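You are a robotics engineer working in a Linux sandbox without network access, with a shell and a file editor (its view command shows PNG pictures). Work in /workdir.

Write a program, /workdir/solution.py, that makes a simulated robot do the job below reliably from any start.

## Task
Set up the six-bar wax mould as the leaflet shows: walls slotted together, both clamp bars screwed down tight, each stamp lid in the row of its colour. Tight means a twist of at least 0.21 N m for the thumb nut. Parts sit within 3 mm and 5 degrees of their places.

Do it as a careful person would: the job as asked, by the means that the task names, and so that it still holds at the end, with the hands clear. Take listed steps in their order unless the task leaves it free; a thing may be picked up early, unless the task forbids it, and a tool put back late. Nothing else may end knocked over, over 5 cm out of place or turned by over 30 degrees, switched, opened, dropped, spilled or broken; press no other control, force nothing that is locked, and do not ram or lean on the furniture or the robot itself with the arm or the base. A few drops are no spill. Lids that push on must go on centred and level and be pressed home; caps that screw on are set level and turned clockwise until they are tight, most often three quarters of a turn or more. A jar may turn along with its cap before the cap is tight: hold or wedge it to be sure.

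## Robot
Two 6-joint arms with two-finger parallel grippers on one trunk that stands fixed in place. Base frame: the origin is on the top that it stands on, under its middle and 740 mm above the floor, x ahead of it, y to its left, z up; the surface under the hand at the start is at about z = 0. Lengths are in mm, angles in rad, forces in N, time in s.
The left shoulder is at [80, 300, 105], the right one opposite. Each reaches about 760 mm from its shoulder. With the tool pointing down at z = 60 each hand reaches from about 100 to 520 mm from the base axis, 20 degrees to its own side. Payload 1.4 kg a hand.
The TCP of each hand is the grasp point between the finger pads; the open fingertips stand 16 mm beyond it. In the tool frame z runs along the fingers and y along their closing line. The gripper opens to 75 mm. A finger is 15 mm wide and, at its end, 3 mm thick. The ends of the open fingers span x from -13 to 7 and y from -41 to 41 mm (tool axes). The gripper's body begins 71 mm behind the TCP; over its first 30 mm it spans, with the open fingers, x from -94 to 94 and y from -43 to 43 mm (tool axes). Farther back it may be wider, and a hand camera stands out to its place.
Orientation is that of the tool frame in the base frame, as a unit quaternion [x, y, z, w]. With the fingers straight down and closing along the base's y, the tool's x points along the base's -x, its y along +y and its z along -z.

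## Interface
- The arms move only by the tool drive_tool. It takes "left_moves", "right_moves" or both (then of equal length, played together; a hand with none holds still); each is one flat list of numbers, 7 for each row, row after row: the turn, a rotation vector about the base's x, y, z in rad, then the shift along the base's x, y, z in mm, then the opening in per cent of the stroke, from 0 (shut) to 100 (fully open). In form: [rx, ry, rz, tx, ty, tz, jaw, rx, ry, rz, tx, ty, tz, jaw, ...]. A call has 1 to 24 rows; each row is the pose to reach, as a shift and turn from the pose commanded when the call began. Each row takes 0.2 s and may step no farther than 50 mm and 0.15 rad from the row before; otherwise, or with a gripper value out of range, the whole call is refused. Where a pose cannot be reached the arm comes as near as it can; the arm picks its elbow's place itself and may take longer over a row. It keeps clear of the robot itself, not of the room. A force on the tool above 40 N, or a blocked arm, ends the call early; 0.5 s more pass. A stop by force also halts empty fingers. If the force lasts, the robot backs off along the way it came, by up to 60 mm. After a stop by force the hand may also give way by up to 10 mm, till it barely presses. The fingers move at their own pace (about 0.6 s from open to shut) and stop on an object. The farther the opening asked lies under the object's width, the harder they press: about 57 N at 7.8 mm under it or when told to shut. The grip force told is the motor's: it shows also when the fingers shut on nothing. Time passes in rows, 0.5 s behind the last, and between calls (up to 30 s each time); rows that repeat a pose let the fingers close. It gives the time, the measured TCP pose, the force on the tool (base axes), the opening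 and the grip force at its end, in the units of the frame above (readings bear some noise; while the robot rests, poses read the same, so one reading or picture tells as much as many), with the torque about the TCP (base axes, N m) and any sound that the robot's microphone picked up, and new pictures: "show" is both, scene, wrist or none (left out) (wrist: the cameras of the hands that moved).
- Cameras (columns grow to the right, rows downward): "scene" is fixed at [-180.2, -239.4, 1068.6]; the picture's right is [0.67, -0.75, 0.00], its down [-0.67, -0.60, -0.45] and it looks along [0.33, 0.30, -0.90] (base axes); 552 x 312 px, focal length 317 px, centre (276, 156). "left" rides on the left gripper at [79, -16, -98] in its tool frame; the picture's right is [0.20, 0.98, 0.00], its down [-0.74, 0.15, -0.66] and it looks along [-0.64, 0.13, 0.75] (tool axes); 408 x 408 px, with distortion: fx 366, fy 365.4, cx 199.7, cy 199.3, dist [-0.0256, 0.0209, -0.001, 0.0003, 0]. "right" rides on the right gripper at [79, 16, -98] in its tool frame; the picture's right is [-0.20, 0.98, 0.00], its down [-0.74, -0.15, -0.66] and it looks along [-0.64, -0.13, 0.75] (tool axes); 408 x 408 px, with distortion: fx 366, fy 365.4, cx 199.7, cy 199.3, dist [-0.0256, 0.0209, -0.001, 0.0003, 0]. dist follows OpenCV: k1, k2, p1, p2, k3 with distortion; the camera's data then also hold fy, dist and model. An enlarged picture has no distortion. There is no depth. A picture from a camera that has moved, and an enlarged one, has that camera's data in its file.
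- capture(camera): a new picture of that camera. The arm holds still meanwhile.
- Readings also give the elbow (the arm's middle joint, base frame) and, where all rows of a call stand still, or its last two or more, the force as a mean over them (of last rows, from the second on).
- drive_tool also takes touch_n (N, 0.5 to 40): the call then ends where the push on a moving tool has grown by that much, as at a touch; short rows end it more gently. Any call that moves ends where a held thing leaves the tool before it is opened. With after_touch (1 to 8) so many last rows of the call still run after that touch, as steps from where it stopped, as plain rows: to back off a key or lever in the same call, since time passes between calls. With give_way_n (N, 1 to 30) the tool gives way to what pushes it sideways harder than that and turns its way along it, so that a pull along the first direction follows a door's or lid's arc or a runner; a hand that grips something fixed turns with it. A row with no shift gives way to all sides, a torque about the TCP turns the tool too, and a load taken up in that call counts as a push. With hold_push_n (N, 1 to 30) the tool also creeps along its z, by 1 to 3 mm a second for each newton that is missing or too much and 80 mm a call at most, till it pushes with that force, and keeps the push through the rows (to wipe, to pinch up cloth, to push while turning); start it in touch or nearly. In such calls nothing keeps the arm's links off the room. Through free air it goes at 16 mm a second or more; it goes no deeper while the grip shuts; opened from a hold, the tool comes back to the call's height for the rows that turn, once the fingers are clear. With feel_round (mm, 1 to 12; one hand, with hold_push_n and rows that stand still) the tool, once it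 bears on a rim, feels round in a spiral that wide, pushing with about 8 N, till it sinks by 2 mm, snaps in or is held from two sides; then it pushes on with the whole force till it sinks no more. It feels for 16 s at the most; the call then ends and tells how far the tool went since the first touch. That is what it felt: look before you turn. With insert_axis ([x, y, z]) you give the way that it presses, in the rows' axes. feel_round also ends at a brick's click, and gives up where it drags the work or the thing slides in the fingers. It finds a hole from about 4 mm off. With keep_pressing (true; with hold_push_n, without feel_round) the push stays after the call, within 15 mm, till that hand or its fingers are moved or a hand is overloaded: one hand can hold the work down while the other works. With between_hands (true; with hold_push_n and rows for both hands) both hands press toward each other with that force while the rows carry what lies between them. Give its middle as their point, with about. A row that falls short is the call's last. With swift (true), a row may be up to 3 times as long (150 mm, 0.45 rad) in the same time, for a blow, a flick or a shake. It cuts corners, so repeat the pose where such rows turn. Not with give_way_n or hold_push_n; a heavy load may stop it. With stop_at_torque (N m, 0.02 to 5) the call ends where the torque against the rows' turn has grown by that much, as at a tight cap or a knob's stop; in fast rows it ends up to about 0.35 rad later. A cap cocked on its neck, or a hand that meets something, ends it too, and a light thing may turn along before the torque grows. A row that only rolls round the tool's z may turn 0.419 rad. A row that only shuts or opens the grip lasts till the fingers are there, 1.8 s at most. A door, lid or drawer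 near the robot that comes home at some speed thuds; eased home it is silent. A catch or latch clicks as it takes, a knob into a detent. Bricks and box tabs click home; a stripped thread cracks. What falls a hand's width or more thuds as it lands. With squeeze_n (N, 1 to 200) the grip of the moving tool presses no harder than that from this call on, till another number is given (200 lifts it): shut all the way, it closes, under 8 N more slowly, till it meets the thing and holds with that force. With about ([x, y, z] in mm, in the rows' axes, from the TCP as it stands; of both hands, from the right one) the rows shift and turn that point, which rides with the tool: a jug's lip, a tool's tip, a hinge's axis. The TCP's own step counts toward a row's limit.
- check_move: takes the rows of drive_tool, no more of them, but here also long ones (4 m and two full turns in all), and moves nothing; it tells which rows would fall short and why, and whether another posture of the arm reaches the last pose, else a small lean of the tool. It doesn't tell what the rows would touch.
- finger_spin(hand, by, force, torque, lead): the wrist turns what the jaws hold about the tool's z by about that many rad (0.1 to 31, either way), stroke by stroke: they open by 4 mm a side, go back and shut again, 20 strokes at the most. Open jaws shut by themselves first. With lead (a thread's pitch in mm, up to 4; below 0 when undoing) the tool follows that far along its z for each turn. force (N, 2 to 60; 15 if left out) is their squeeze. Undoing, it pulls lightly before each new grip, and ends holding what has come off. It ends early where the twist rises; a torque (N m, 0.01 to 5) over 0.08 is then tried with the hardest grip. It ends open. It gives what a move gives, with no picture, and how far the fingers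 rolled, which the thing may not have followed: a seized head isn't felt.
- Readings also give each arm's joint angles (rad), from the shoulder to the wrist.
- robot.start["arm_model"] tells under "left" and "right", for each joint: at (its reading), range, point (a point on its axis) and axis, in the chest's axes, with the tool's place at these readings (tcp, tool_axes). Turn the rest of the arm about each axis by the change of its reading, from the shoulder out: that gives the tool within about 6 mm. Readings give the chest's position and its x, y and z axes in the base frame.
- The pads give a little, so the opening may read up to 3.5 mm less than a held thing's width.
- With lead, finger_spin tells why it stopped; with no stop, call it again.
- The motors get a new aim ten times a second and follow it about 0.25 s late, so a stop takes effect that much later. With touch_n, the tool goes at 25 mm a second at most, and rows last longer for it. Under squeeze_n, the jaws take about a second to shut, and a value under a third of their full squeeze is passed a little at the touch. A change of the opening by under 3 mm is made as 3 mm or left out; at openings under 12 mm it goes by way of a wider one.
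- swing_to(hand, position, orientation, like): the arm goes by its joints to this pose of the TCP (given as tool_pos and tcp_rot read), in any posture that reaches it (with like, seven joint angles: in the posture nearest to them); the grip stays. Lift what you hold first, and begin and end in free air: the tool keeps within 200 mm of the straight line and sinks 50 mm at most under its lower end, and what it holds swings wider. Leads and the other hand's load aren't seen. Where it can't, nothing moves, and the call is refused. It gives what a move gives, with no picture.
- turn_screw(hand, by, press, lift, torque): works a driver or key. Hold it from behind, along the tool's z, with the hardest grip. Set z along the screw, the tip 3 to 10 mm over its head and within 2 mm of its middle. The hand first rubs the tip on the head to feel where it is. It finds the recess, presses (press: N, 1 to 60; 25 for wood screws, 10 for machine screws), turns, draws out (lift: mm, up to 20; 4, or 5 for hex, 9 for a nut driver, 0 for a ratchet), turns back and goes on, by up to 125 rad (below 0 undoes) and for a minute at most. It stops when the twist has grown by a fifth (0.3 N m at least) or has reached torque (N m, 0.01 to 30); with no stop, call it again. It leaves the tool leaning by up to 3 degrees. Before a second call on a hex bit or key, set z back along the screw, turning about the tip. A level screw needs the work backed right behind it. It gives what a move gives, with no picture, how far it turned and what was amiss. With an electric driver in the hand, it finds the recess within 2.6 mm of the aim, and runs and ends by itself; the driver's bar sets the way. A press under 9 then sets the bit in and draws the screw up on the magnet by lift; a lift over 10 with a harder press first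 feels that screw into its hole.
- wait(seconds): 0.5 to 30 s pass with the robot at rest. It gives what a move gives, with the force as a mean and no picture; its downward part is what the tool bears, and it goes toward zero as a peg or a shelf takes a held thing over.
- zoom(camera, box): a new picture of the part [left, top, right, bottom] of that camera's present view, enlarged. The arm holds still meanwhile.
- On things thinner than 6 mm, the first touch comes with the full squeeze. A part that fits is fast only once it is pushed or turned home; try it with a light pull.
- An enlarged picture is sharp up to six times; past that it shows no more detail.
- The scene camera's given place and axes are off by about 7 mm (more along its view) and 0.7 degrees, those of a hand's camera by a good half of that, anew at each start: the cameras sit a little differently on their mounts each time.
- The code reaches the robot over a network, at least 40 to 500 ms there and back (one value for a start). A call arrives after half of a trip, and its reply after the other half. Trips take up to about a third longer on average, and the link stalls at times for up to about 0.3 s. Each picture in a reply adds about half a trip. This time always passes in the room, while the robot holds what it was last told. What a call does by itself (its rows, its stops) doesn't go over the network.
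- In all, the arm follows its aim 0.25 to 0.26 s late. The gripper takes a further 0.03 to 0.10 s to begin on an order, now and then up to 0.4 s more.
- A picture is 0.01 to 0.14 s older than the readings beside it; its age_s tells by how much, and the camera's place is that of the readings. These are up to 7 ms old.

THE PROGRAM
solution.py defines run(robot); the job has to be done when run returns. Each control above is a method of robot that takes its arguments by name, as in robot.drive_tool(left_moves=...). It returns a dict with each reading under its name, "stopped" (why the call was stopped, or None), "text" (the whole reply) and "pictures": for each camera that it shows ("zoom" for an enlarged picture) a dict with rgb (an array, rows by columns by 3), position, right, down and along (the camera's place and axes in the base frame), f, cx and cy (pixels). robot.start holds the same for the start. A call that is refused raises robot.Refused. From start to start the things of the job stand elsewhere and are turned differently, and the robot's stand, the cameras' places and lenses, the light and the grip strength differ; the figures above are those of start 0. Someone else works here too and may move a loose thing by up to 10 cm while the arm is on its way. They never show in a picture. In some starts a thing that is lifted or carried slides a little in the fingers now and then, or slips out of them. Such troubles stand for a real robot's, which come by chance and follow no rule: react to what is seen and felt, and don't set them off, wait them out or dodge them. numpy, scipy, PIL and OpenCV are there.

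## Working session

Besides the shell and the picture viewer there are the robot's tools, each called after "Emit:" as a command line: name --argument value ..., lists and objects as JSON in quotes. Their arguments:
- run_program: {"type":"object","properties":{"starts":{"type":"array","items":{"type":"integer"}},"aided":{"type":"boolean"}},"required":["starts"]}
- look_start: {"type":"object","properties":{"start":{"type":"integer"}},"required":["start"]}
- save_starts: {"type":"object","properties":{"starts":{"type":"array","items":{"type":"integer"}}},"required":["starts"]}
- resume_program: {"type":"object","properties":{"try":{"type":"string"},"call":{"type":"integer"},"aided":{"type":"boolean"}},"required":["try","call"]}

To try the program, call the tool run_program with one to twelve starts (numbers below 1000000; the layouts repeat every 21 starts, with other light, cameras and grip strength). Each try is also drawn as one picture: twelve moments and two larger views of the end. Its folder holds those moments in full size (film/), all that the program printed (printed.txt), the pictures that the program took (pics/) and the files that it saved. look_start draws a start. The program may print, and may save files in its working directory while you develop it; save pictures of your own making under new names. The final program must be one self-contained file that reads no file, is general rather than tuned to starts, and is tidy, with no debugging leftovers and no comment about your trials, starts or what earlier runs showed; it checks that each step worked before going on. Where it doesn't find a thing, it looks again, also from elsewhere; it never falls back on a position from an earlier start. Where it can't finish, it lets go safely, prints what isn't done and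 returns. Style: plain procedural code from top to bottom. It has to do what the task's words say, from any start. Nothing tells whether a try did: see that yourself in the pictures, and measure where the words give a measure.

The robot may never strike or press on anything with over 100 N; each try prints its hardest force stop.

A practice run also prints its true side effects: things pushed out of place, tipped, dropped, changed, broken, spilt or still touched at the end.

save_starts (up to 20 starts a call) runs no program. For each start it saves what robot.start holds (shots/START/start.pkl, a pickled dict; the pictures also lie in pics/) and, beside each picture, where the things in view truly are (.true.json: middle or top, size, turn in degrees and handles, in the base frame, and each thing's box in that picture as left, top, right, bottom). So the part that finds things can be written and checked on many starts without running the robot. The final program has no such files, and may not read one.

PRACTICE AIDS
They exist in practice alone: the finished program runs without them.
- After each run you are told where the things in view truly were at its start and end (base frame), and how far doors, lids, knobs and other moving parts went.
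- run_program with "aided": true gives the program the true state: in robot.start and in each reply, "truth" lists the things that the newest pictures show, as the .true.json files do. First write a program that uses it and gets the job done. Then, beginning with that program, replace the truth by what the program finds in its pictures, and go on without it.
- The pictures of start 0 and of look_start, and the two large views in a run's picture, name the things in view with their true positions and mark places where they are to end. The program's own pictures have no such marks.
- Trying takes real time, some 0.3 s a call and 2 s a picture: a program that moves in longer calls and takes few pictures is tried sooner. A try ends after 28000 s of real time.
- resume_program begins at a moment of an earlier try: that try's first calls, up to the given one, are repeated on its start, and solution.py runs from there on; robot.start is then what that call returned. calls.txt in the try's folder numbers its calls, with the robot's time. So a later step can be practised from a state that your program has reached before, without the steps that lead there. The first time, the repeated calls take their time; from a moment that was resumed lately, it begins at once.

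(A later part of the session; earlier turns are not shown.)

```bash
cd /workdir; cat src/f_move.py src/j_plan.py
```

```text
# ---------------------------------------------------------------- moving an arm

STIFFNESS = np.array([65, 65, 70, 8, 8, 8]) * 1000.0


def new_arm(robot, hand):
    q = joints_read(hand, robot.start[hand + "_joint angles"])
    mount = inverse(tool_at(hand, q)) @ given_pose(robot.start["pictures"][hand])
    arm = {"hand": hand, "q": q, "aim": q, "jaw": 75.0, "opening": 75.0, "held": None, "grip": None, "mount": mount,
           "failed": []}
    set_error(arm, np.zeros(18))
    return arm


def set_error(arm, error):
    """How the arm differs from its readings: at its six joints, at its foot and at its tool."""
    arm["error"] = error
    arm["base"] = pose(foot(arm["hand"])) @ pose(error[6:9], error[9:12]) @ pose(-foot(arm["hand"]))
    arm["tip"] = pose(error[12:15], error[15:18])


def tool_of(arm, q=None):
    """Where the tool truly is at the joint readings q, or now."""
    return body_of(arm, arm["q"] if q is None else q)[1]


def solve(arm, T):
    """The joint readings that put the tool at T, and their margin to the arm's limits in about mm."""
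    q, spare = joints_for(arm["hand"], inverse(arm["base"]) @ T @ inverse(arm["tip"]))
    q = q - arm["error"][:6]
    stretch = UPPER_ARM + FOREARM - 2 * np.sqrt(UPPER_ARM * FOREARM) * np.cos((q[2] - CRANK) / 2)
    return q, min(min(spare, stretch) - 8, 300 * np.minimum(q - LOWEST, HIGHEST - q).min())


def play_of(arm, q):
    """How far the command must lead each joint before friction lets it move."""
    reach = np.linalg.norm((links(arm["hand"], q)[0][3] - foot(arm["hand"]))[:2])
    return np.array([4.0, 0.036 * reach, 7.0, 4.5, 5.8, 6.0]) / 1000


def note(job, reply):
    for arm in job["arms"]:
        arm["q"] = joints_read(arm["hand"], reply[arm["hand"] + "_joint angles"])
        arm["opening"] = reply[arm["hand"] + "_opening"]
    return reply


def stride(arm, a, b):
    """The size of the step between two sets of joint angles, in mm; a turn counts at the rate that rows allow."""
    step = gap(tool_at(arm["hand"], a), tool_at(arm["hand"], b))
    return max(np.linalg.norm(step[:3]), 330 * np.linalg.norm(step[3:]))


def rows_for(arm, aims):
    start = tool_at(arm["hand"], arm["aim"])
    steps = [gap(start, tool_at(arm["hand"], aim)) for aim in aims]
    return {arm["hand"] + "_moves": [float(number) for step in steps for number in (*step[3:], *step[:3], arm["jaw"] / 0.75)]}


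def send(job, arm, aims):
    """Sends joint aims as rows. False if they were stopped or fell short."""
    aims = [q for a, b in zip([arm["aim"], *aims], aims) for q in np.linspace(a, b, 2 + int(stride(arm, a, b) / 46))[1:]]
    for first in range(0, len(aims), 24):
        rows = aims[first:first + 24]
        reply = note(job, job["robot"].drive_tool(**rows_for(arm, rows), show="none"))
        if reply["stopped"] or any("out of reach" in key for key in reply):
            note_("SHORT", reply["stopped"], [(k, v) for k, v in reply.items() if "out of reach" in k], rows[-1], arm["q"])
            arm["aim"] = arm["q"]
            return False
        arm["aim"] = rows[-1]
    return True


def in_reach(job, arm, tool):
    """Whether the robot would let the tool go straight to this pose."""
    return "fall short" not in job["robot"].check_move(**rows_for(arm, [solve(arm, tool)[0]]))["text"]


def paced(arm, path, pace):
    """Rows along a path of joint angles, at most `pace` mm apart and slower toward its ends."""
    fine = np.vstack([np.linspace(a, b, 2 + int(np.abs(b - a).max() / 0.1))[:-1] for a, b in zip(path, path[1:])] + [path[-1]])
    along = np.cumsum([0] + [stride(arm, a, b) + 1e-6 for a, b in zip(fine, fine[1:])])
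    share = np.linspace(0, 1, 2 + int(1.3 * along[-1] / pace))[1:]
    share -= 0.3 * np.sin(2 * np.pi * share) / (2 * np.pi)
    return np.column_stack([np.interp(share * along[-1], along, column) for column in fine.T])


def led(arm, path, lead):
    """Aims for these joint angles, each joint led by its play in the way that it turns."""
    last, aims = arm["q"], []
    for q in path:
        play = play_of(arm, q)
        lead = np.clip(lead + 6 * (q - last), -play, play)
        aims.append(q + lead)
        last = q
    return np.array(aims)


def follow(job, arm, path, pace):
    """Moves through free air along joint angles. False if it didn't get through."""
    aims = led(arm, paced(arm, [arm["q"]] + list(path), pace), arm["aim"] - arm["q"])
    through = send(job, arm, [*aims, aims[-1]])
    if through:
        arm["aim"] = arm["q"] + aims[-1] - path[-1]
    return through


def bear(job, arm, steps, at=(0, 0, 0)):
    """Takes the held part through (pose, force) steps; the soft joints are bent so that its point `at` bears that force."""
    path, bends = [], []
    for T, force in steps:
        tool = T @ inverse(arm["grip"])
        path.append(solve(arm, tool)[0])
        wrench = np.concatenate([force, np.cross(carry(T, at) - tool[:3, 3], force)])
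        bends.append(wrench @ jacobian(arm["hand"], path[-1]) / STIFFNESS)
    return send(job, arm, led(arm, path, arm["aim"] - arm["q"]) + bends)


def between(steps, counts):
    """Even rows from one (pose, force) step to the next."""
    return [(nudge(A, gap(A, B) * share), np.add(f, np.subtract(g, f) * share))
            for (A, f), (B, g), count in zip(steps, steps[1:], counts) for share in np.arange(1, count + 1) / count]


def relax(job, arm):
    send(job, arm, [arm["q"]] * 2)


def glide(job, arm, T, pace=15):
    """Moves the tool in a straight line."""
    start = tool_of(arm)
    step = gap(start, T)
    return follow(job, arm, [solve(arm, nudge(start, step * share))[0] for share in (0.25, 0.5, 0.75, 1)], pace)


def trim(job, arm, T, allowed):
    """One small step toward T, by those joints that gain more than their stick and slip loses."""
    effect = jacobian(arm["hand"], arm["q"]) / np.asarray(allowed)[:, None]
    miss = gap(tool_of(arm), T) / allowed
    jolt = (effect ** 2).sum(0) * np.array([2.3, 3.8, 4.0, 3.0, 2.3, 2.7]) ** 2 / 1e6
    options = []
    for used in np.array(list(product((0.0, 1.0), repeat=6))[1:]):
        step = np.linalg.lstsq(effect * used, miss, rcond=None)[0] * used
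        options.append((((effect @ step - miss) ** 2).sum() + jolt @ used, step))
    step = min(options, key=lambda option: option[0])[1]
    play = play_of(arm, arm["q"])
    lead = np.where(step != 0, np.sign(step) * play, np.clip(arm["aim"] - arm["q"], -play / 2, play / 2))
    before = arm["q"]
    send(job, arm, [before + step + lead] * 2)
    arm["aim"] = np.where(np.abs(arm["q"] - before) > 0.003, arm["q"] + lead, arm["aim"])


def settle(job, arm, T, allowed, tries=5):
    """Trims till the tool is at T within what is allowed (three shifts, three turns)."""
    for _ in range(tries):
        miss = gap(tool_of(arm), T)
        if (np.abs(miss) < allowed).all():
            return True
        if np.linalg.norm(miss[:3]) > 12 or np.linalg.norm(miss[3:]) > 3 * DEG:
            glide(job, arm, T)
        else:
            trim(job, arm, T, allowed)
    return bool((np.abs(gap(tool_of(arm), T)) < allowed).all())


def within(side, height, tilt, yaw):
    return np.array([side, side, height, tilt * DEG, tilt * DEG, yaw * DEG])


def set_jaw(job, arm, opening):
    arm["jaw"] = opening
    send(job, arm, [arm["aim"]] * 2)


def load_of(arm):
    return None if arm["held"] is None else carry(arm["grip"], part_points(arm["held"]["kind"]))


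def detours(start, goal):
    """Ways by the joints: the straight one, those that draw the arm in, then those by other postures."""
    for draws in sorted(product((0, 0.3, 0.6, 1), repeat=2), key=sum):
        yield [q + draw * (TUCKED - q) * [0, 1, 1, 1, 0.5, 0] for q, draw in zip((start, goal), draws)] + [goal]
    random = np.random.default_rng(0)
    for _ in range(60):
        posture = random.uniform((0, -0.5, 1.2, 0.4, -0.6, -1.9), (0, 0.4, 2.2, 1.4, 0.6, 1.9))
        posture[2] -= posture[1]
        yield [q + random.uniform(0.3, 1) * (posture - q) * [0, 1, 1, 1, 1, 1] for q in (start, goal)] + [goal]


def free_paths(job, arm, start, goal):
    """The ways between two postures that touch nothing: those with ample room, then the best of the others."""
    boxes, load, narrow = obstacles(job, arm), load_of(arm), []
    for path in detours(start, goal):
        rooms = np.array([room_at(arm, q, boxes, arm["opening"], load) for q in (start, *paced(arm, [start] + path, 35))])
        index = np.arange(len(rooms))
        wanted = np.minimum(np.minimum(rooms[0] - 3 + 4 * index, rooms[-1] - 3 + 4 * index[::-1]), 30)
        if (rooms >= wanted).all():
            yield path
        elif (rooms >= min(rooms[0] - 3, rooms[-1] - 3, 6)).all():
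            narrow.append(((wanted - rooms).max(), path))
    yield from (path for _, path in sorted(narrow, key=lambda option: option[0]))


def swing(job, arm, goal):
    """Goes to the joint angles `goal` by a free way; where one proves barred, it turns back. False if there is none."""
    start, pace = arm["q"], 40 if arm["held"] is None else 28
    for path in islice(free_paths(job, arm, start, goal), 4):
        follow(job, arm, path, pace)
        if np.abs(arm["q"] - goal).max() < 0.1:
            return True
        stations = np.vstack([start, paced(arm, [start] + path, 35)])
        follow(job, arm, stations[np.argmin(np.abs(stations - arm["q"]).sum(1))::-1], pace)
    note_("NOPATH", arm["hand"], arm["q"], goal)
    return False


def park(job, arm):
    if np.abs(arm["q"] - parked(arm)).max() > 0.1:
        swing(job, arm, parked(arm))


def travel(job, arm, goal):
    park(job, other_arm(job, arm))
    return swing(job, arm, goal)


# ---------------------------------------------------------------- choosing how to move a part

WIDTHS = {"long wall": 8.0, "short wall": 8.0, "bar": 20.0, "nut": 27.0, "lid": 17.5}
TIP_HEIGHTS = {"long wall": 12.0, "short wall": 12.0, "bar": 4.5, "nut": 5.5, "lid": 13.5}
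GRIP_SPOTS = {"long wall": (0, 12, 25, 65, 80, 100), "short wall": (0, 22, 31.5, 40, 76), "bar": (0, 7, 14, 45, 80)}
PAD = np.array([-1.5, 0.0, 9.0])
RELAY_COST = 4.0


@cache
def grasps(kind):
    """Poses of the tool in the part's frame, each with a cost for leaning and for lying off the middle."""
    spots = sorted({sign * spot for spot in GRIP_SPOTS.get(kind, (0,)) for sign in (1, -1)})
    options = []
    for spot, heading, tilt in product(spots, range(0, 180, 15 if kind == "lid" else 180), range(-30, 46, 5)):
        tool = attitude(heading * DEG, tilt * DEG) @ pose(-PAD)
        lowest = carry(tool, finger_points(0, FINGER_Z) * [1, 0, 1])[:, 2].min()
        options.append((pose((spot, 0, TIP_HEIGHTS[kind] - lowest)) @ tool, (tilt / 25) ** 2 + (spot / 50) ** 2))
    return options


def twins(kind, T):
    """The poses that look the same as T."""
    return [T @ flat(0, 0, 0, turn) for turn in np.arange(0, 360, 15 if kind == "nut" else 180) * DEG]


def effort(arm, tool, boxes, opening, least):
    """A cost for working with the tool at this pose; infinite where it can't be done."""
    q, spare = solve(arm, tool)
    spare = min(spare - least, solve(arm, raised(tool, 32))[1]) if spare > least else 0
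    room = room_at(arm, q, boxes, opening) if spare > 0 else 0
    if room < 1.5:
        return np.inf
    crowding = max(150 - np.linalg.norm((carry(tool, (-60, 0, -80)) - foot(arm["hand"]) * [1, -1, 1])[:2]), 0) / 10
    failures = sum(np.linalg.norm(gap(tool, other) * [1, 1, 1, 80, 80, 80]) < 25 for other in arm["failed"])
    return 20 / (spare + 10) + 6 / (min(room, 6) + 1) - 6 / 7 + crowding + 5 * failures


def efforts(job, thing, T, gape, least, wanted=True):
    """The effort for each arm, each grasp and each twin of the thing's pose T."""
    kind, poses = thing["kind"], twins(thing["kind"], T)
    table = np.full((len(HANDS), len(grasps(kind)), len(poses)), np.inf)
    for arm, rows, asked in zip(job["arms"], table, np.broadcast_to(wanted, table.shape[:2])):
        boxes = obstacles(job, arm, thing)
        for index in np.flatnonzero(asked):
            rows[index] = [effort(arm, twin @ grasps(kind)[index][0], boxes, WIDTHS[kind] + gape, least) for twin in poses]
    return {"poses": poses, "table": table, "least": table.min(2)}


def taking(job, thing):
    return efforts(job, thing, thing["T"], 10, 3)


def putting(job, thing, goal):
    """The efforts of putting the thing into the mould; a nut needs room to be turned clockwise."""
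    kind = thing["kind"]
    puts = efforts(job, thing, raised(job["plate"] @ goal, 5 * (kind == "bar")), 10 if kind == "nut" else 4, 12)
    if kind == "nut":
        runs = np.cumprod([np.isfinite(np.roll(puts["table"], step, axis=2)) for step in range(1, 9)], axis=0).sum(0)
        puts["table"] += np.where(runs >= 3, 12 / np.maximum(runs, 1) - 1.5, np.inf)
    return dict(puts, poses=twins(kind, job["plate"] @ goal), least=puts["table"].min(2))


def best_move(job, thing, takes, puts):
    """The cheapest way to take the thing and put it down with one grasp."""
    totals = takes["least"] + puts["least"] + [cost for _, cost in grasps(thing["kind"])]
    hand, index = np.unravel_index(np.argmin(totals), totals.shape)
    start, end = (side["poses"][np.argmin(side["table"][hand, index])] for side in (takes, puts))
    return {"cost": totals.min(), "thing": thing, "arm": job["arms"][hand], "grasp": grasps(thing["kind"])[index][0],
            "start": start, "end": end, "relay": False}


def free_spots(job, thing, hands):
    """Poses on the bench with room round the thing, the handiest for these hands first."""
    kind = thing["kind"]
    others = [other for other in job["things"] + job["fixtures"] if other is not thing]
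    boxes, points = robot_boxes(job) + boxes_of(others), part_points(kind) * [1, 1, 0]
    cells = corners_of(np.arange(0, 500, 20), np.arange(-600, 601, 20), (0,))
    strain = sum((np.linalg.norm(cells - foot(hand) * [1, 1, 0], axis=1) - 310) ** 2 for hand in hands)
    found = []
    for cell, yaw in product(cells[np.argsort(strain)], range(0, 180, 180 if kind == "nut" else 30)):
        T = flat(*cell, yaw * DEG)
        fresh = all(np.linalg.norm(cell - other[:3, 3]) > 50 or abs(wrap(yaw_of(other) - yaw * DEG, np.pi)) > 0.1 for other in found)
        if fresh and distances(carry(T, points), boxes).min() > 22:
            found.append(T)
            yield T


def best_relay(job, thing, takes, puts):
    """The move to a free spot from which the thing is best put in, with the cost of both moves."""
    options = []
    hands = [HANDS[np.argmin(side["least"].min(1))] for side in (takes, puts)]
    for spot in islice(free_spots(job, thing, hands), 14):
        there = efforts(job, thing, spot, 10, 8, np.isfinite(takes["least"]) | np.isfinite(puts["least"]))
        move = best_move(job, thing, takes, there)
        options.append(dict(move, cost=move["cost"] + best_move(job, thing, there, puts)["cost"] + RELAY_COST, relay=True))
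    return options


def next_move(job, things, goal):
    """The best move that brings one of these things into its place, or nearer to it. None if there is none."""
    puts, takes = putting(job, things[0], goal), [taking(job, thing) for thing in things]
    moves = [best_move(job, thing, take, puts) for thing, take in zip(things, takes)]
    if min(move["cost"] for move in moves) > RELAY_COST + 2:
        easiest = np.argmin([take["least"].min() for take in takes])
        moves += best_relay(job, things[easiest], takes[easiest], puts)
    best = min(moves, key=lambda move: move["cost"])
    return best if np.isfinite(best["cost"]) else None
```

```bash
cd /workdir; cat src/k_pick.py src/l_place.py src/m_main.py
```

```text
# ---------------------------------------------------------------- taking and letting go

def neighbours(job, thing, T):
    """The models of what may hide a part of this thing at T."""
    loose = [other for other in job["things"] if other is not thing and not other["set"]]
    near = [(MODELS[other["kind"]], other["T"]) for other in loose if np.linalg.norm(other["T"][:3, 3] - T[:3, 3]) < 300]
    return near + [(job["mould"], job["plate"])]


def sight_thing(job, view, thing, shift, turn):
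    """Fits a thing near its known place. False if it isn't there."""
    kind, turn = thing["kind"], turn * (thing["kind"] != "nut")
    others = neighbours(job, thing, thing["T"])
    if thing["level"] is None:
        found = fit([view], MODELS[kind], thing["T"], doubt(thing["T"], thing["T"], [shift] * 3, [1, 1, turn]), others)
    else:
        found = fit_part([view], kind, levelled(thing["T"], thing["level"]), shift, turn, others)
    if found["met"] < 0.55 or found["count"] < 14:
        return False
    thing["T"] = found["T"]
    return True


def sight_held(job, view):
    """Fits the held part between the pads. False if it isn't seen there."""
    arm = view["arm"]
    kind = arm["held"]["kind"]
    guess = view["tool"] @ centred(arm["grip"], kind)
    for slip in (1, 4):
        doubts = doubt(guess, view["tool"] @ pose(PAD), [slip, 0.4, slip], [0.3, 0.7 * slip, 0.3])
        doubts = np.hstack([doubts, doubt(guess, guess, [0] * 3, [0, 0, 1.5 * slip * (kind == "lid")])])
        found = fit([view], MODELS[kind], guess, doubts, [(job["mould"], job["plate"])])
        if found["met"] > 0.8:
            arm["grip"] = inverse(view["tool"]) @ found["T"]
            return True
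    return False


def held_at(arm):
    return tool_of(arm) @ arm["grip"]


def above(arm, tool, most):
    """The highest pose over this one that the arm reaches, up to `most`."""
    heights = [height for height in np.arange(most, 30, -10) if solve(arm, raised(tool, height))[1] > 3]
    return raised(tool, max(heights, default=30))


def stand_off(job, arm, tool):
    """A free pose well clear of this one from which the camera shows what lies between the fingers here."""
    boxes, best = obstacles(job, arm), (-np.inf, above(arm, tool, 90))
    for height, back in product((90, 70, 50, 30), (0, 30, 60)):
        T = raised(tool, height) @ pose((0, 0, -back))
        q, spare = solve(arm, T)
        sight = carry(inverse(T @ arm["mount"]) @ tool, PAD)
        if spare > 3 and np.abs(sight[:2]).max() < 0.43 * sight[2]:
            room = min(room_at(arm, q, boxes), room_at(arm, solve(arm, nudge(T, gap(T, raised(tool, 28)) / 2))[0], boxes, 40) + 10)
            best = max(best, (min(room, 30) + min(T[2, 3] - tool[2, 3], 90) / 4 - back / 10, T), key=lambda option: option[0])
    return best[1]


def holds(arm, kind):
    return abs(arm["opening"] - WIDTHS[kind] + 0.5) < 2.5


def centred(grip, kind):
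    """The pose of a part in the tool's frame once the pads have closed on it."""
    if kind in GRIP_SPOTS:
        normal = grip[:3, 1] * np.sign(grip[1, 1])
        turn = np.cross(normal, (0, 1, 0))
        grip = pose(PAD, turn) @ pose(-PAD) @ grip
    else:
        grip = pose(PAD, (np.arcsin(grip[1, 2]) * np.sign(grip[2, 2]), 0, 0)) @ pose(-PAD) @ grip
    return pose((0, -grip[1, 3], 0)) @ grip


def close_in(job, arm, thing, grasp):
    """Lowers the open fingers round the thing, by sight. False if it isn't there or isn't reached."""
    glide(job, arm, raised(thing["T"] @ grasp, 28))
    if not sight_thing(job, look(job, arm), thing, 1.5, 0.8):
        return False
    settle(job, arm, raised(thing["T"] @ grasp, 26), within(1.5, 3, 1, 1.5))
    glide(job, arm, thing["T"] @ grasp, 8)
    if not sight_thing(job, look(job, arm), thing, 1.2, 0.6):
        return False
    settle(job, arm, thing["T"] @ grasp, within(1.2, 1.2, 0.8, 1))
    return np.linalg.norm(gap(tool_of(arm), thing["T"] @ grasp)[:3]) < 4


def pick(job, arm, thing, grasp):
    """Goes to the thing, grips it and lifts it. False if it wasn't there or isn't held."""
    kind = thing["kind"]
    if not travel(job, arm, solve(arm, stand_off(job, arm, thing["T"] @ grasp))[0]):
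        return False
    if not sight_thing(job, look(job, arm), thing, 5, 3):
        return False
    arm["jaw"] = WIDTHS[kind] + 13
    if in_reach(job, arm, raised(thing["T"] @ grasp, -2)) and close_in(job, arm, thing, grasp):
        set_jaw(job, arm, 0)
        if holds(arm, kind):
            arm["held"], arm["grip"] = thing, centred(inverse(tool_of(arm)) @ thing["T"], kind)
            glide(job, arm, above(arm, tool_of(arm), 90))
            if holds(arm, kind):
                return True
    back_off(job, arm, WIDTHS[kind] + 13)
    return False


def back_off(job, arm, opening):
    """Opens the fingers a little, rises clear and opens them fully."""
    if arm["held"] is not None and holds(arm, arm["held"]["kind"]):
        arm["held"]["T"] = held_at(arm)
    arm["held"], arm["aim"] = None, arm["q"]
    set_jaw(job, arm, opening)
    glide(job, arm, above(arm, tool_of(arm), 70), 12)
    set_jaw(job, arm, 75)


def bring(job, arm, T):
    """Carries the held part to over the pose T. False if there is no way, or if the part was lost on it."""
    there = travel(job, arm, solve(arm, above(arm, T @ inverse(arm["grip"]), 70))[0])
    return there and holds(arm, arm["held"]["kind"])


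def set_down(job, arm, spot):
    """Stands the held part on the bench and lets go. False if it was lost on the way."""
    thing, there = arm["held"], bring(job, arm, spot)
    if there:
        sight_held(job, look(job, arm))
        glide(job, arm, raised(spot, 8) @ inverse(arm["grip"]), 12)
        settle(job, arm, raised(spot, 8) @ inverse(arm["grip"]), within(3, 2, 0.8, 3))
        bear(job, arm, between([(held_at(arm), 0 * UP), (spot, 0 * UP), (raised(spot, -3), -2 * UP)], (6, 5)))
        relax(job, arm)
        there, thing["level"] = holds(arm, thing["kind"]), 0.0
    back_off(job, arm, WIDTHS[thing["kind"]] + 13)
    return there


def put_aside(job, arm):
    """Takes the held part away from the mould and stands it on the bench."""
    thing, boxes = arm["held"], obstacles(job, arm)
    glide(job, arm, above(arm, tool_of(arm), 70))
    spots = [twin for spot in islice(free_spots(job, thing, [arm["hand"]]), 20) for twin in twins(thing["kind"], spot)]
    costs = [effort(arm, spot @ inverse(arm["grip"]), boxes, WIDTHS[thing["kind"]] + 13, 3) for spot in spots]
    return set_down(job, arm, spots[np.argmin(costs)])


# ---------------------------------------------------------------- putting parts into the mould

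def line_up(job, arm, T, allowed):
    """Brings the held part to the pose T of the mould's frame, by sight. Returns the mould's pose, or None."""
    for _ in range(4):
        view = look(job, arm)
        if not holds(arm, arm["held"]["kind"]):
            return None
        sight_held(job, view)
        mould = sight_mould(job, view, [(MODELS[arm["held"]["kind"]], view["tool"] @ arm["grip"])])
        mould = job["plate"] if mould is None else mould
        target = mould @ T @ inverse(arm["grip"])
        if np.linalg.norm(gap(tool_of(arm), target)[:3]) < 9:
            settle(job, arm, target, allowed)
            return mould
        glide(job, arm, raised(target, 3), 12)
    return None


def shaken(T, force, shift, turn, count):
    """Steps that circle about T and rock about its upright."""
    return [(nudge(T, np.array([shift * np.cos(angle), shift * np.sin(angle), 0, 0, 0, turn * DEG * np.sin(1.5 * angle)])), force)
            for angle in np.arange(count) * np.pi / 3] + [(T, force)] * 2


def sunk(arm, goal):
    """How far the highest corner of the held part is over its place in the goal."""
    corners = part_points(arm["held"]["kind"])
    return (carry(held_at(arm), corners) - carry(goal, corners))[:, 2].max()


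def put_long_wall(job, arm, goal):
    """Dips one corner into the groove, pushes it to the groove's side and end, and lays the wall down."""
    end = 1 if inverse(arm["grip"])[0, 3] >= 0 else -1
    side = 1 if (job["plate"] @ goal)[:3, 1] @ ((job["plate"] @ goal)[:3, 3] - foot(arm["hand"])) < 0 else -1
    corner = np.array([151 * end, 4 * side, 0])

    def dipped(short, across, height, roll, pitch):
        turn = pose(turn=(0, end * pitch * DEG, 0)) @ pose(turn=(-side * roll * DEG, 0, 0))
        return goal @ pose(corner + [-end * short, side * across, height]) @ turn @ pose(-corner)

    mould = line_up(job, arm, dipped(9, -4, 10, 7, 3), within(1, 2, 0.6, 0.5))
    if mould is None:
        return False
    along, across = ((mould @ goal)[:3, :2] * [end, side]).T
    steps = [(held_at(arm), 0 * UP), (mould @ dipped(9, -4, 5, 7, 3), -0.6 * UP),
             (mould @ dipped(9, 2, 4, 7, 3), 0.8 * across - 0.8 * UP), (mould @ dipped(9, 1, 0, 3, 3), 0.3 * across - 0.8 * UP)]
    bear(job, arm, between(steps, (4, 8, 6)), corner)
    note_("corner", carry(inverse(mould @ goal) @ held_at(arm), corner) - corner)
    steps = [steps[-1], (mould @ dipped(5, 0, 0, 0, 3), -0.6 * UP), (mould @ dipped(-2, 0, 0, 0, 3), 2 * along - 0.6 * UP),
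             (mould @ dipped(-1, 0, 0, 0, -0.3), 2 * along - 0.6 * UP)]
    bear(job, arm, between(steps, (3, 7, 12)), corner)
    note_("laid", gap(mould @ goal, held_at(arm))[:3], sunk(arm, mould @ goal))
    bear(job, arm, shaken(mould @ goal, -6 * UP, 1.5, 0.4, 12))
    relax(job, arm)
    note_("pressed", gap(mould @ goal, held_at(arm))[:3], sunk(arm, mould @ goal))
    return sunk(arm, mould @ goal) < 3.5


def put_short_wall(job, arm, goal):
    mould = line_up(job, arm, raised(goal, 33), within(0.8, 2, 0.6, 0.5))
    if mould is None:
        return False
    seat = mould @ goal
    steps = [(held_at(arm), 0 * UP), (raised(seat, 17), 0 * UP), (raised(seat, 8), -2 * UP), (seat, -5 * UP)]
    bear(job, arm, between(steps, (6, 5, 4)))
    note_("down", gap(seat, held_at(arm))[:3], sunk(arm, seat))
    bear(job, arm, shaken(seat, -6 * UP, 1.5, 0.6, 12))
    relax(job, arm)
    note_("pressed", gap(seat, held_at(arm))[:3], sunk(arm, seat))
    return sunk(arm, seat) < 5


def dab(job, arm, top, spot):
    """Lowers the held part at this spot beside the pose `top` till it bears on something. Returns where it got to."""
    steps = ((3, 0), (3, 0), (3, 0), (2, 0), (1, 0), (0, 0), (-1.5, 0), (-3, 0), (-4, 1), (-5, 2), (-5, 2))
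    bear(job, arm, [(pose(spot + height * UP) @ top, -force * UP) for height, force in steps])
    return gap(top, held_at(arm))[:3]


def feel_in(job, arm, goal, rim, play):
    """Feels the height of the rim, then dabs the held part at the likeliest spots till it sinks below that.

    `rim` is how far over its seat the part stands when it misses by more than `play`. Returns the seat, or None.
    """
    mould = line_up(job, arm, raised(goal, rim + 3), within(0.6, 1.5, 0.6, 0.4))
    if mould is None:
        return None
    top = raised(mould @ goal, rim)
    top = raised(top, max(dab(job, arm, top, 4.5 * top[:3, 0])[2], -2.5))
    note_("rim", top[2, 3] - (mould @ goal)[2, 3] - rim)
    spots = corners_of(np.arange(-5, 5.1, 0.4), np.arange(-5, 5.1, 0.4), (0,))
    close = np.linalg.norm(spots[:, None] - spots, axis=2) < 1.25 * play
    chance, bias = np.exp(-np.linalg.norm(spots, axis=1) / 0.9), np.zeros(3)
    for _ in range(35):
        wanted = spots[np.argmax(close @ chance)]
        landed = dab(job, arm, top, wanted - bias)
        note_("dab", wanted[:2], landed)
        if not holds(arm, arm["held"]["kind"]):
            return None
        if landed[2] < -3.3:
            return pose(landed * [0.5, 0.5, 0]) @ raised(top, -rim)
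        chance = chance * (1 - 0.85 * np.exp(-0.5 * ((spots - landed)[:, :2] ** 2).sum(1) / play ** 2))
        bias += 0.4 * (landed - wanted) * [1, 1, 0]
    return None


def put_bar(job, arm, goal):
    seat = feel_in(job, arm, goal, STUD_TOP - BAR_SEAT, 0.8)
    if seat is None:
        return False
    outward = 0.7 * job["plate"][:3, 0] * np.sign(goal[0, 3])
    bear(job, arm, between([(held_at(arm), 0 * UP), (raised(seat, 10), -UP), (raised(seat, 2), -3 * UP)], (6, 6)))
    note_("low", gap(seat, held_at(arm))[:3], sunk(arm, seat))
    for reach in (2, 4):
        if sunk(arm, seat) > 4:
            phases = np.linspace(0, 2 * np.pi, 24)
            sway = np.sin(np.outer(phases, (3, 2, 0, 0, 0, 1))) * reach * [1, 1, 0, 0, 0, 0.6 * DEG]
            bear(job, arm, [(nudge(raised(seat, 2), twist), -3 * UP) for twist in sway])
            note_("swayed", gap(seat, held_at(arm))[:3], sunk(arm, seat))
    bear(job, arm, [(raised(seat, 2), outward - 2 * UP)] * 5)
    relax(job, arm)
    return sunk(arm, seat) < 15


PITCH, THREAD = 1.25, 7.5


def twist_of(arm):
    """The clockwise twist on the held nut in N m, from how far the wrist's roll trails its aim."""
    lag = (arm["q"] - arm["aim"])[5] - play_of(arm, arm["q"])[5]
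    return STIFFNESS[5] * lag / 1000 / -tool_of(arm)[2, 2]


def put_nut(job, arm, goal):
    """Sets the nut on the stud and turns it clockwise, stroke by stroke, till the twist stays high."""
    seat = feel_in(job, arm, goal, STUD_TOP - NUT_SEAT, 0.8)
    if seat is None:
        return False
    bear(job, arm, shaken(raised(seat, THREAD), -2 * UP, 1, 0, 6))
    note_("on", gap(seat, held_at(arm))[:3])
    boxes, back = obstacles(job, arm), inverse(arm["grip"])
    free = [np.isfinite(effort(arm, seat @ flat(0, 0, 0, -angle * DEG) @ back, boxes, 37, 6)) for angle in range(5, 121, 5)]
    sweep = max(5 * np.cumprod(free).sum(), 30)
    angle, turned, twist, twists = 0, 0, 0, []

    def nut_at(degrees):
        return seat @ flat(0, 0, max(THREAD - PITCH * turned / 360, 0), -degrees * DEG)

    while turned < 3600 and (np.array(twists) > 0.42).sum() < 4 and twist < 0.7 and holds(arm, "nut"):
        if angle >= sweep:
            relax(job, arm)
            set_jaw(job, arm, 39)
            follow(job, arm, [solve(arm, nut_at(degrees) @ back)[0] for degrees in np.linspace(sweep, 0, 8)[1:]], 40)
            set_jaw(job, arm, 0)
            angle = 0
        step = min(8 if twist > 0.2 else 30 if turned > 1700 else 120, sweep - angle)
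        angles = angle + np.linspace(0, step, 2 + int(step / 6))[1:]
        bear(job, arm, [(nut_at(degrees), -1.5 * UP * (turned < 360)) for degrees in angles])
        angle, turned, twist = angle + step, turned + step, twist_of(arm)
        twists.append(twist)
    note_("sweep", sweep, "turned", turned, "twists", np.max(twists[:30]), np.array(twists[-14:]))
    relax(job, arm)
    arm["held"]["twist"] = max(twists, default=0)
    return True


def put_lid(job, arm, goal):
    seat = feel_in(job, arm, goal, WALL_TOP - LID_SEAT, 0.8)
    if seat is None:
        return False
    bear(job, arm, shaken(seat, -3 * UP, 1, 0.5, 6))
    relax(job, arm)
    note_("pressed", gap(seat, held_at(arm))[:3], sunk(arm, seat))
    return sunk(arm, seat) < 3


PUT = {"long wall": put_long_wall, "short wall": put_short_wall, "bar": put_bar, "nut": put_nut, "lid": put_lid}


# ---------------------------------------------------------------- the job

def seated(job, arm, thing, goal):
    """Looks from the side whether the part lies in its place. False if two views show it elsewhere."""
    kind, model, misses = thing["kind"], MODELS[thing["kind"]], 0
    for distance in (240, 190, 300):
        place = job["plate"] @ goal
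        view = view_of(job, arm, carry(place, (0, 0, 10)), (distance, 270, 340), yaw_of(place) + 90 * DEG)
        mould = None if view is None else sight_mould(job, view, [(model, place)])
        if mould is not None:
            guess = mould @ goal
            found = fit([view], model, guess, doubt(guess, guess, [1, 0.7, 3], [1.5, 1, 0.4]), [(job["mould"], mould)])
            miss = carry(inverse(mould) @ found["T"], part_points(kind)) - carry(goal, part_points(kind))
            note_("seen %.2f" % found["met"], found["count"], miss.mean(0), "top %.1f" % miss[:, 2].max())
            if found["met"] > 0.6 and miss[:, 2].max() < 3 and np.linalg.norm(miss.mean(0)[:2]) < 3:
                return True
            if found["met"] > 0.6:
                thing["T"], misses = job["plate"] @ inverse(mould) @ found["T"], misses + 1
            if misses == 2:
                return False
    return True


def put_in(job, arm, end):
    """Brings the held part to its place in the mould and checks it. None if the part was lost."""
    thing, goal = arm["held"], inverse(job["plate"]) @ end
    kind = thing["kind"]
    for _ in range(3):
        if not bring(job, arm, end):
            break
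        if PUT[kind](job, arm, goal) and holds(arm, kind):
            back_off(job, arm, WIDTHS[kind] + (12 if kind == "nut" else 8))
            thing["level"] = None
            done = kind == "nut" or seated(job, arm, thing, goal)
            if done:
                thing["T"], thing["set"] = job["plate"] @ goal, True
                job["mould"] = join([job["mould"], placed(MODELS[kind], goal)])
            return done
        glide(job, arm, above(arm, tool_of(arm), 60), 10)
    if holds(arm, kind):
        return False if put_aside(job, arm) else None
    back_off(job, arm, WIDTHS[kind] + 13)
    return None


def loose(job, kind, colours):
    """The parts that may fill a place; one that lies askew in it is the only choice."""
    things = [thing for thing in job["things"] if (thing["kind"], thing["colours"], thing["set"]) == (kind, colours, False)]
    return [thing for thing in things if thing["level"] is None] or things


def fill(job, kind, colours, goal):
    """Gets a part of this kind and colour into this place of the mould. False if that can't be done."""
    for _ in range(10):
        if not loose(job, kind, colours):
            search(job)
        move = next_move(job, loose(job, kind, colours), goal) if loose(job, kind, colours) else None
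        if move is None:
            return False
        arm, thing = move["arm"], move["thing"]
        note_move(job, move, goal)
        thing["T"] = move["start"]
        if not pick(job, arm, thing, move["grasp"]):
            arm["failed"].append(move["start"] @ move["grasp"])
            outcome = None
        elif move["relay"]:
            outcome = False if set_down(job, arm, move["end"]) else None
        else:
            outcome = put_in(job, arm, move["end"])
        note_outcome(job, move, outcome)
        if outcome:
            return True
        if outcome is None:
            job["things"] = [other for other in job["things"] if other is not thing]
            search(job, thing["T"][:3, 3] * [1, 1, 0])
    return False


def places(job):
    """The leaflet's steps: kind, colours and pose in the plate's frame of each part."""
    across = 90 * DEG
    walls = [("long wall", flat(x, 0, GROOVE_FLOOR, across)) for x in GROOVES[::-1]]
    walls += [("short wall", flat(0, y, PLATE_TOP)) for y in NOTCHES]
    clamps = [(kind, flat(x, 0, z, across)) for kind, z in (("bar", BAR_SEAT), ("nut", NUT_SEAT)) for x in STUDS[::-1]]
    lids = [("lid", colours, flat(x, y, LID_SEAT, across)) for x in (31.5, -31.5) for y, colours in zip(ROWS, job["rows"])]
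    return [(kind, LOOKS[kind][0], goal) for kind, goal in walls + clamps] + lids


def build(job):
    """Does the leaflet's steps in their order. Returns what is not done."""
    if not survey(job):
        return ["all parts, since the plate was not found"]
    steps = places(job)
    while steps and fill(job, *steps[0]):
        steps.pop(0)
    return [kind for kind, _, _ in steps]


def run(robot):
    job = {"robot": robot, "arms": [new_arm(robot, hand) for hand in HANDS], "mould": MODELS["plate"], "things": []}
    suppose(job, flat(300, 0))
    left = build(job)
    for arm in job["arms"]:
        park(job, arm)
    print("Not done: " + ", ".join(left) if left else "The mould is set up.")
```

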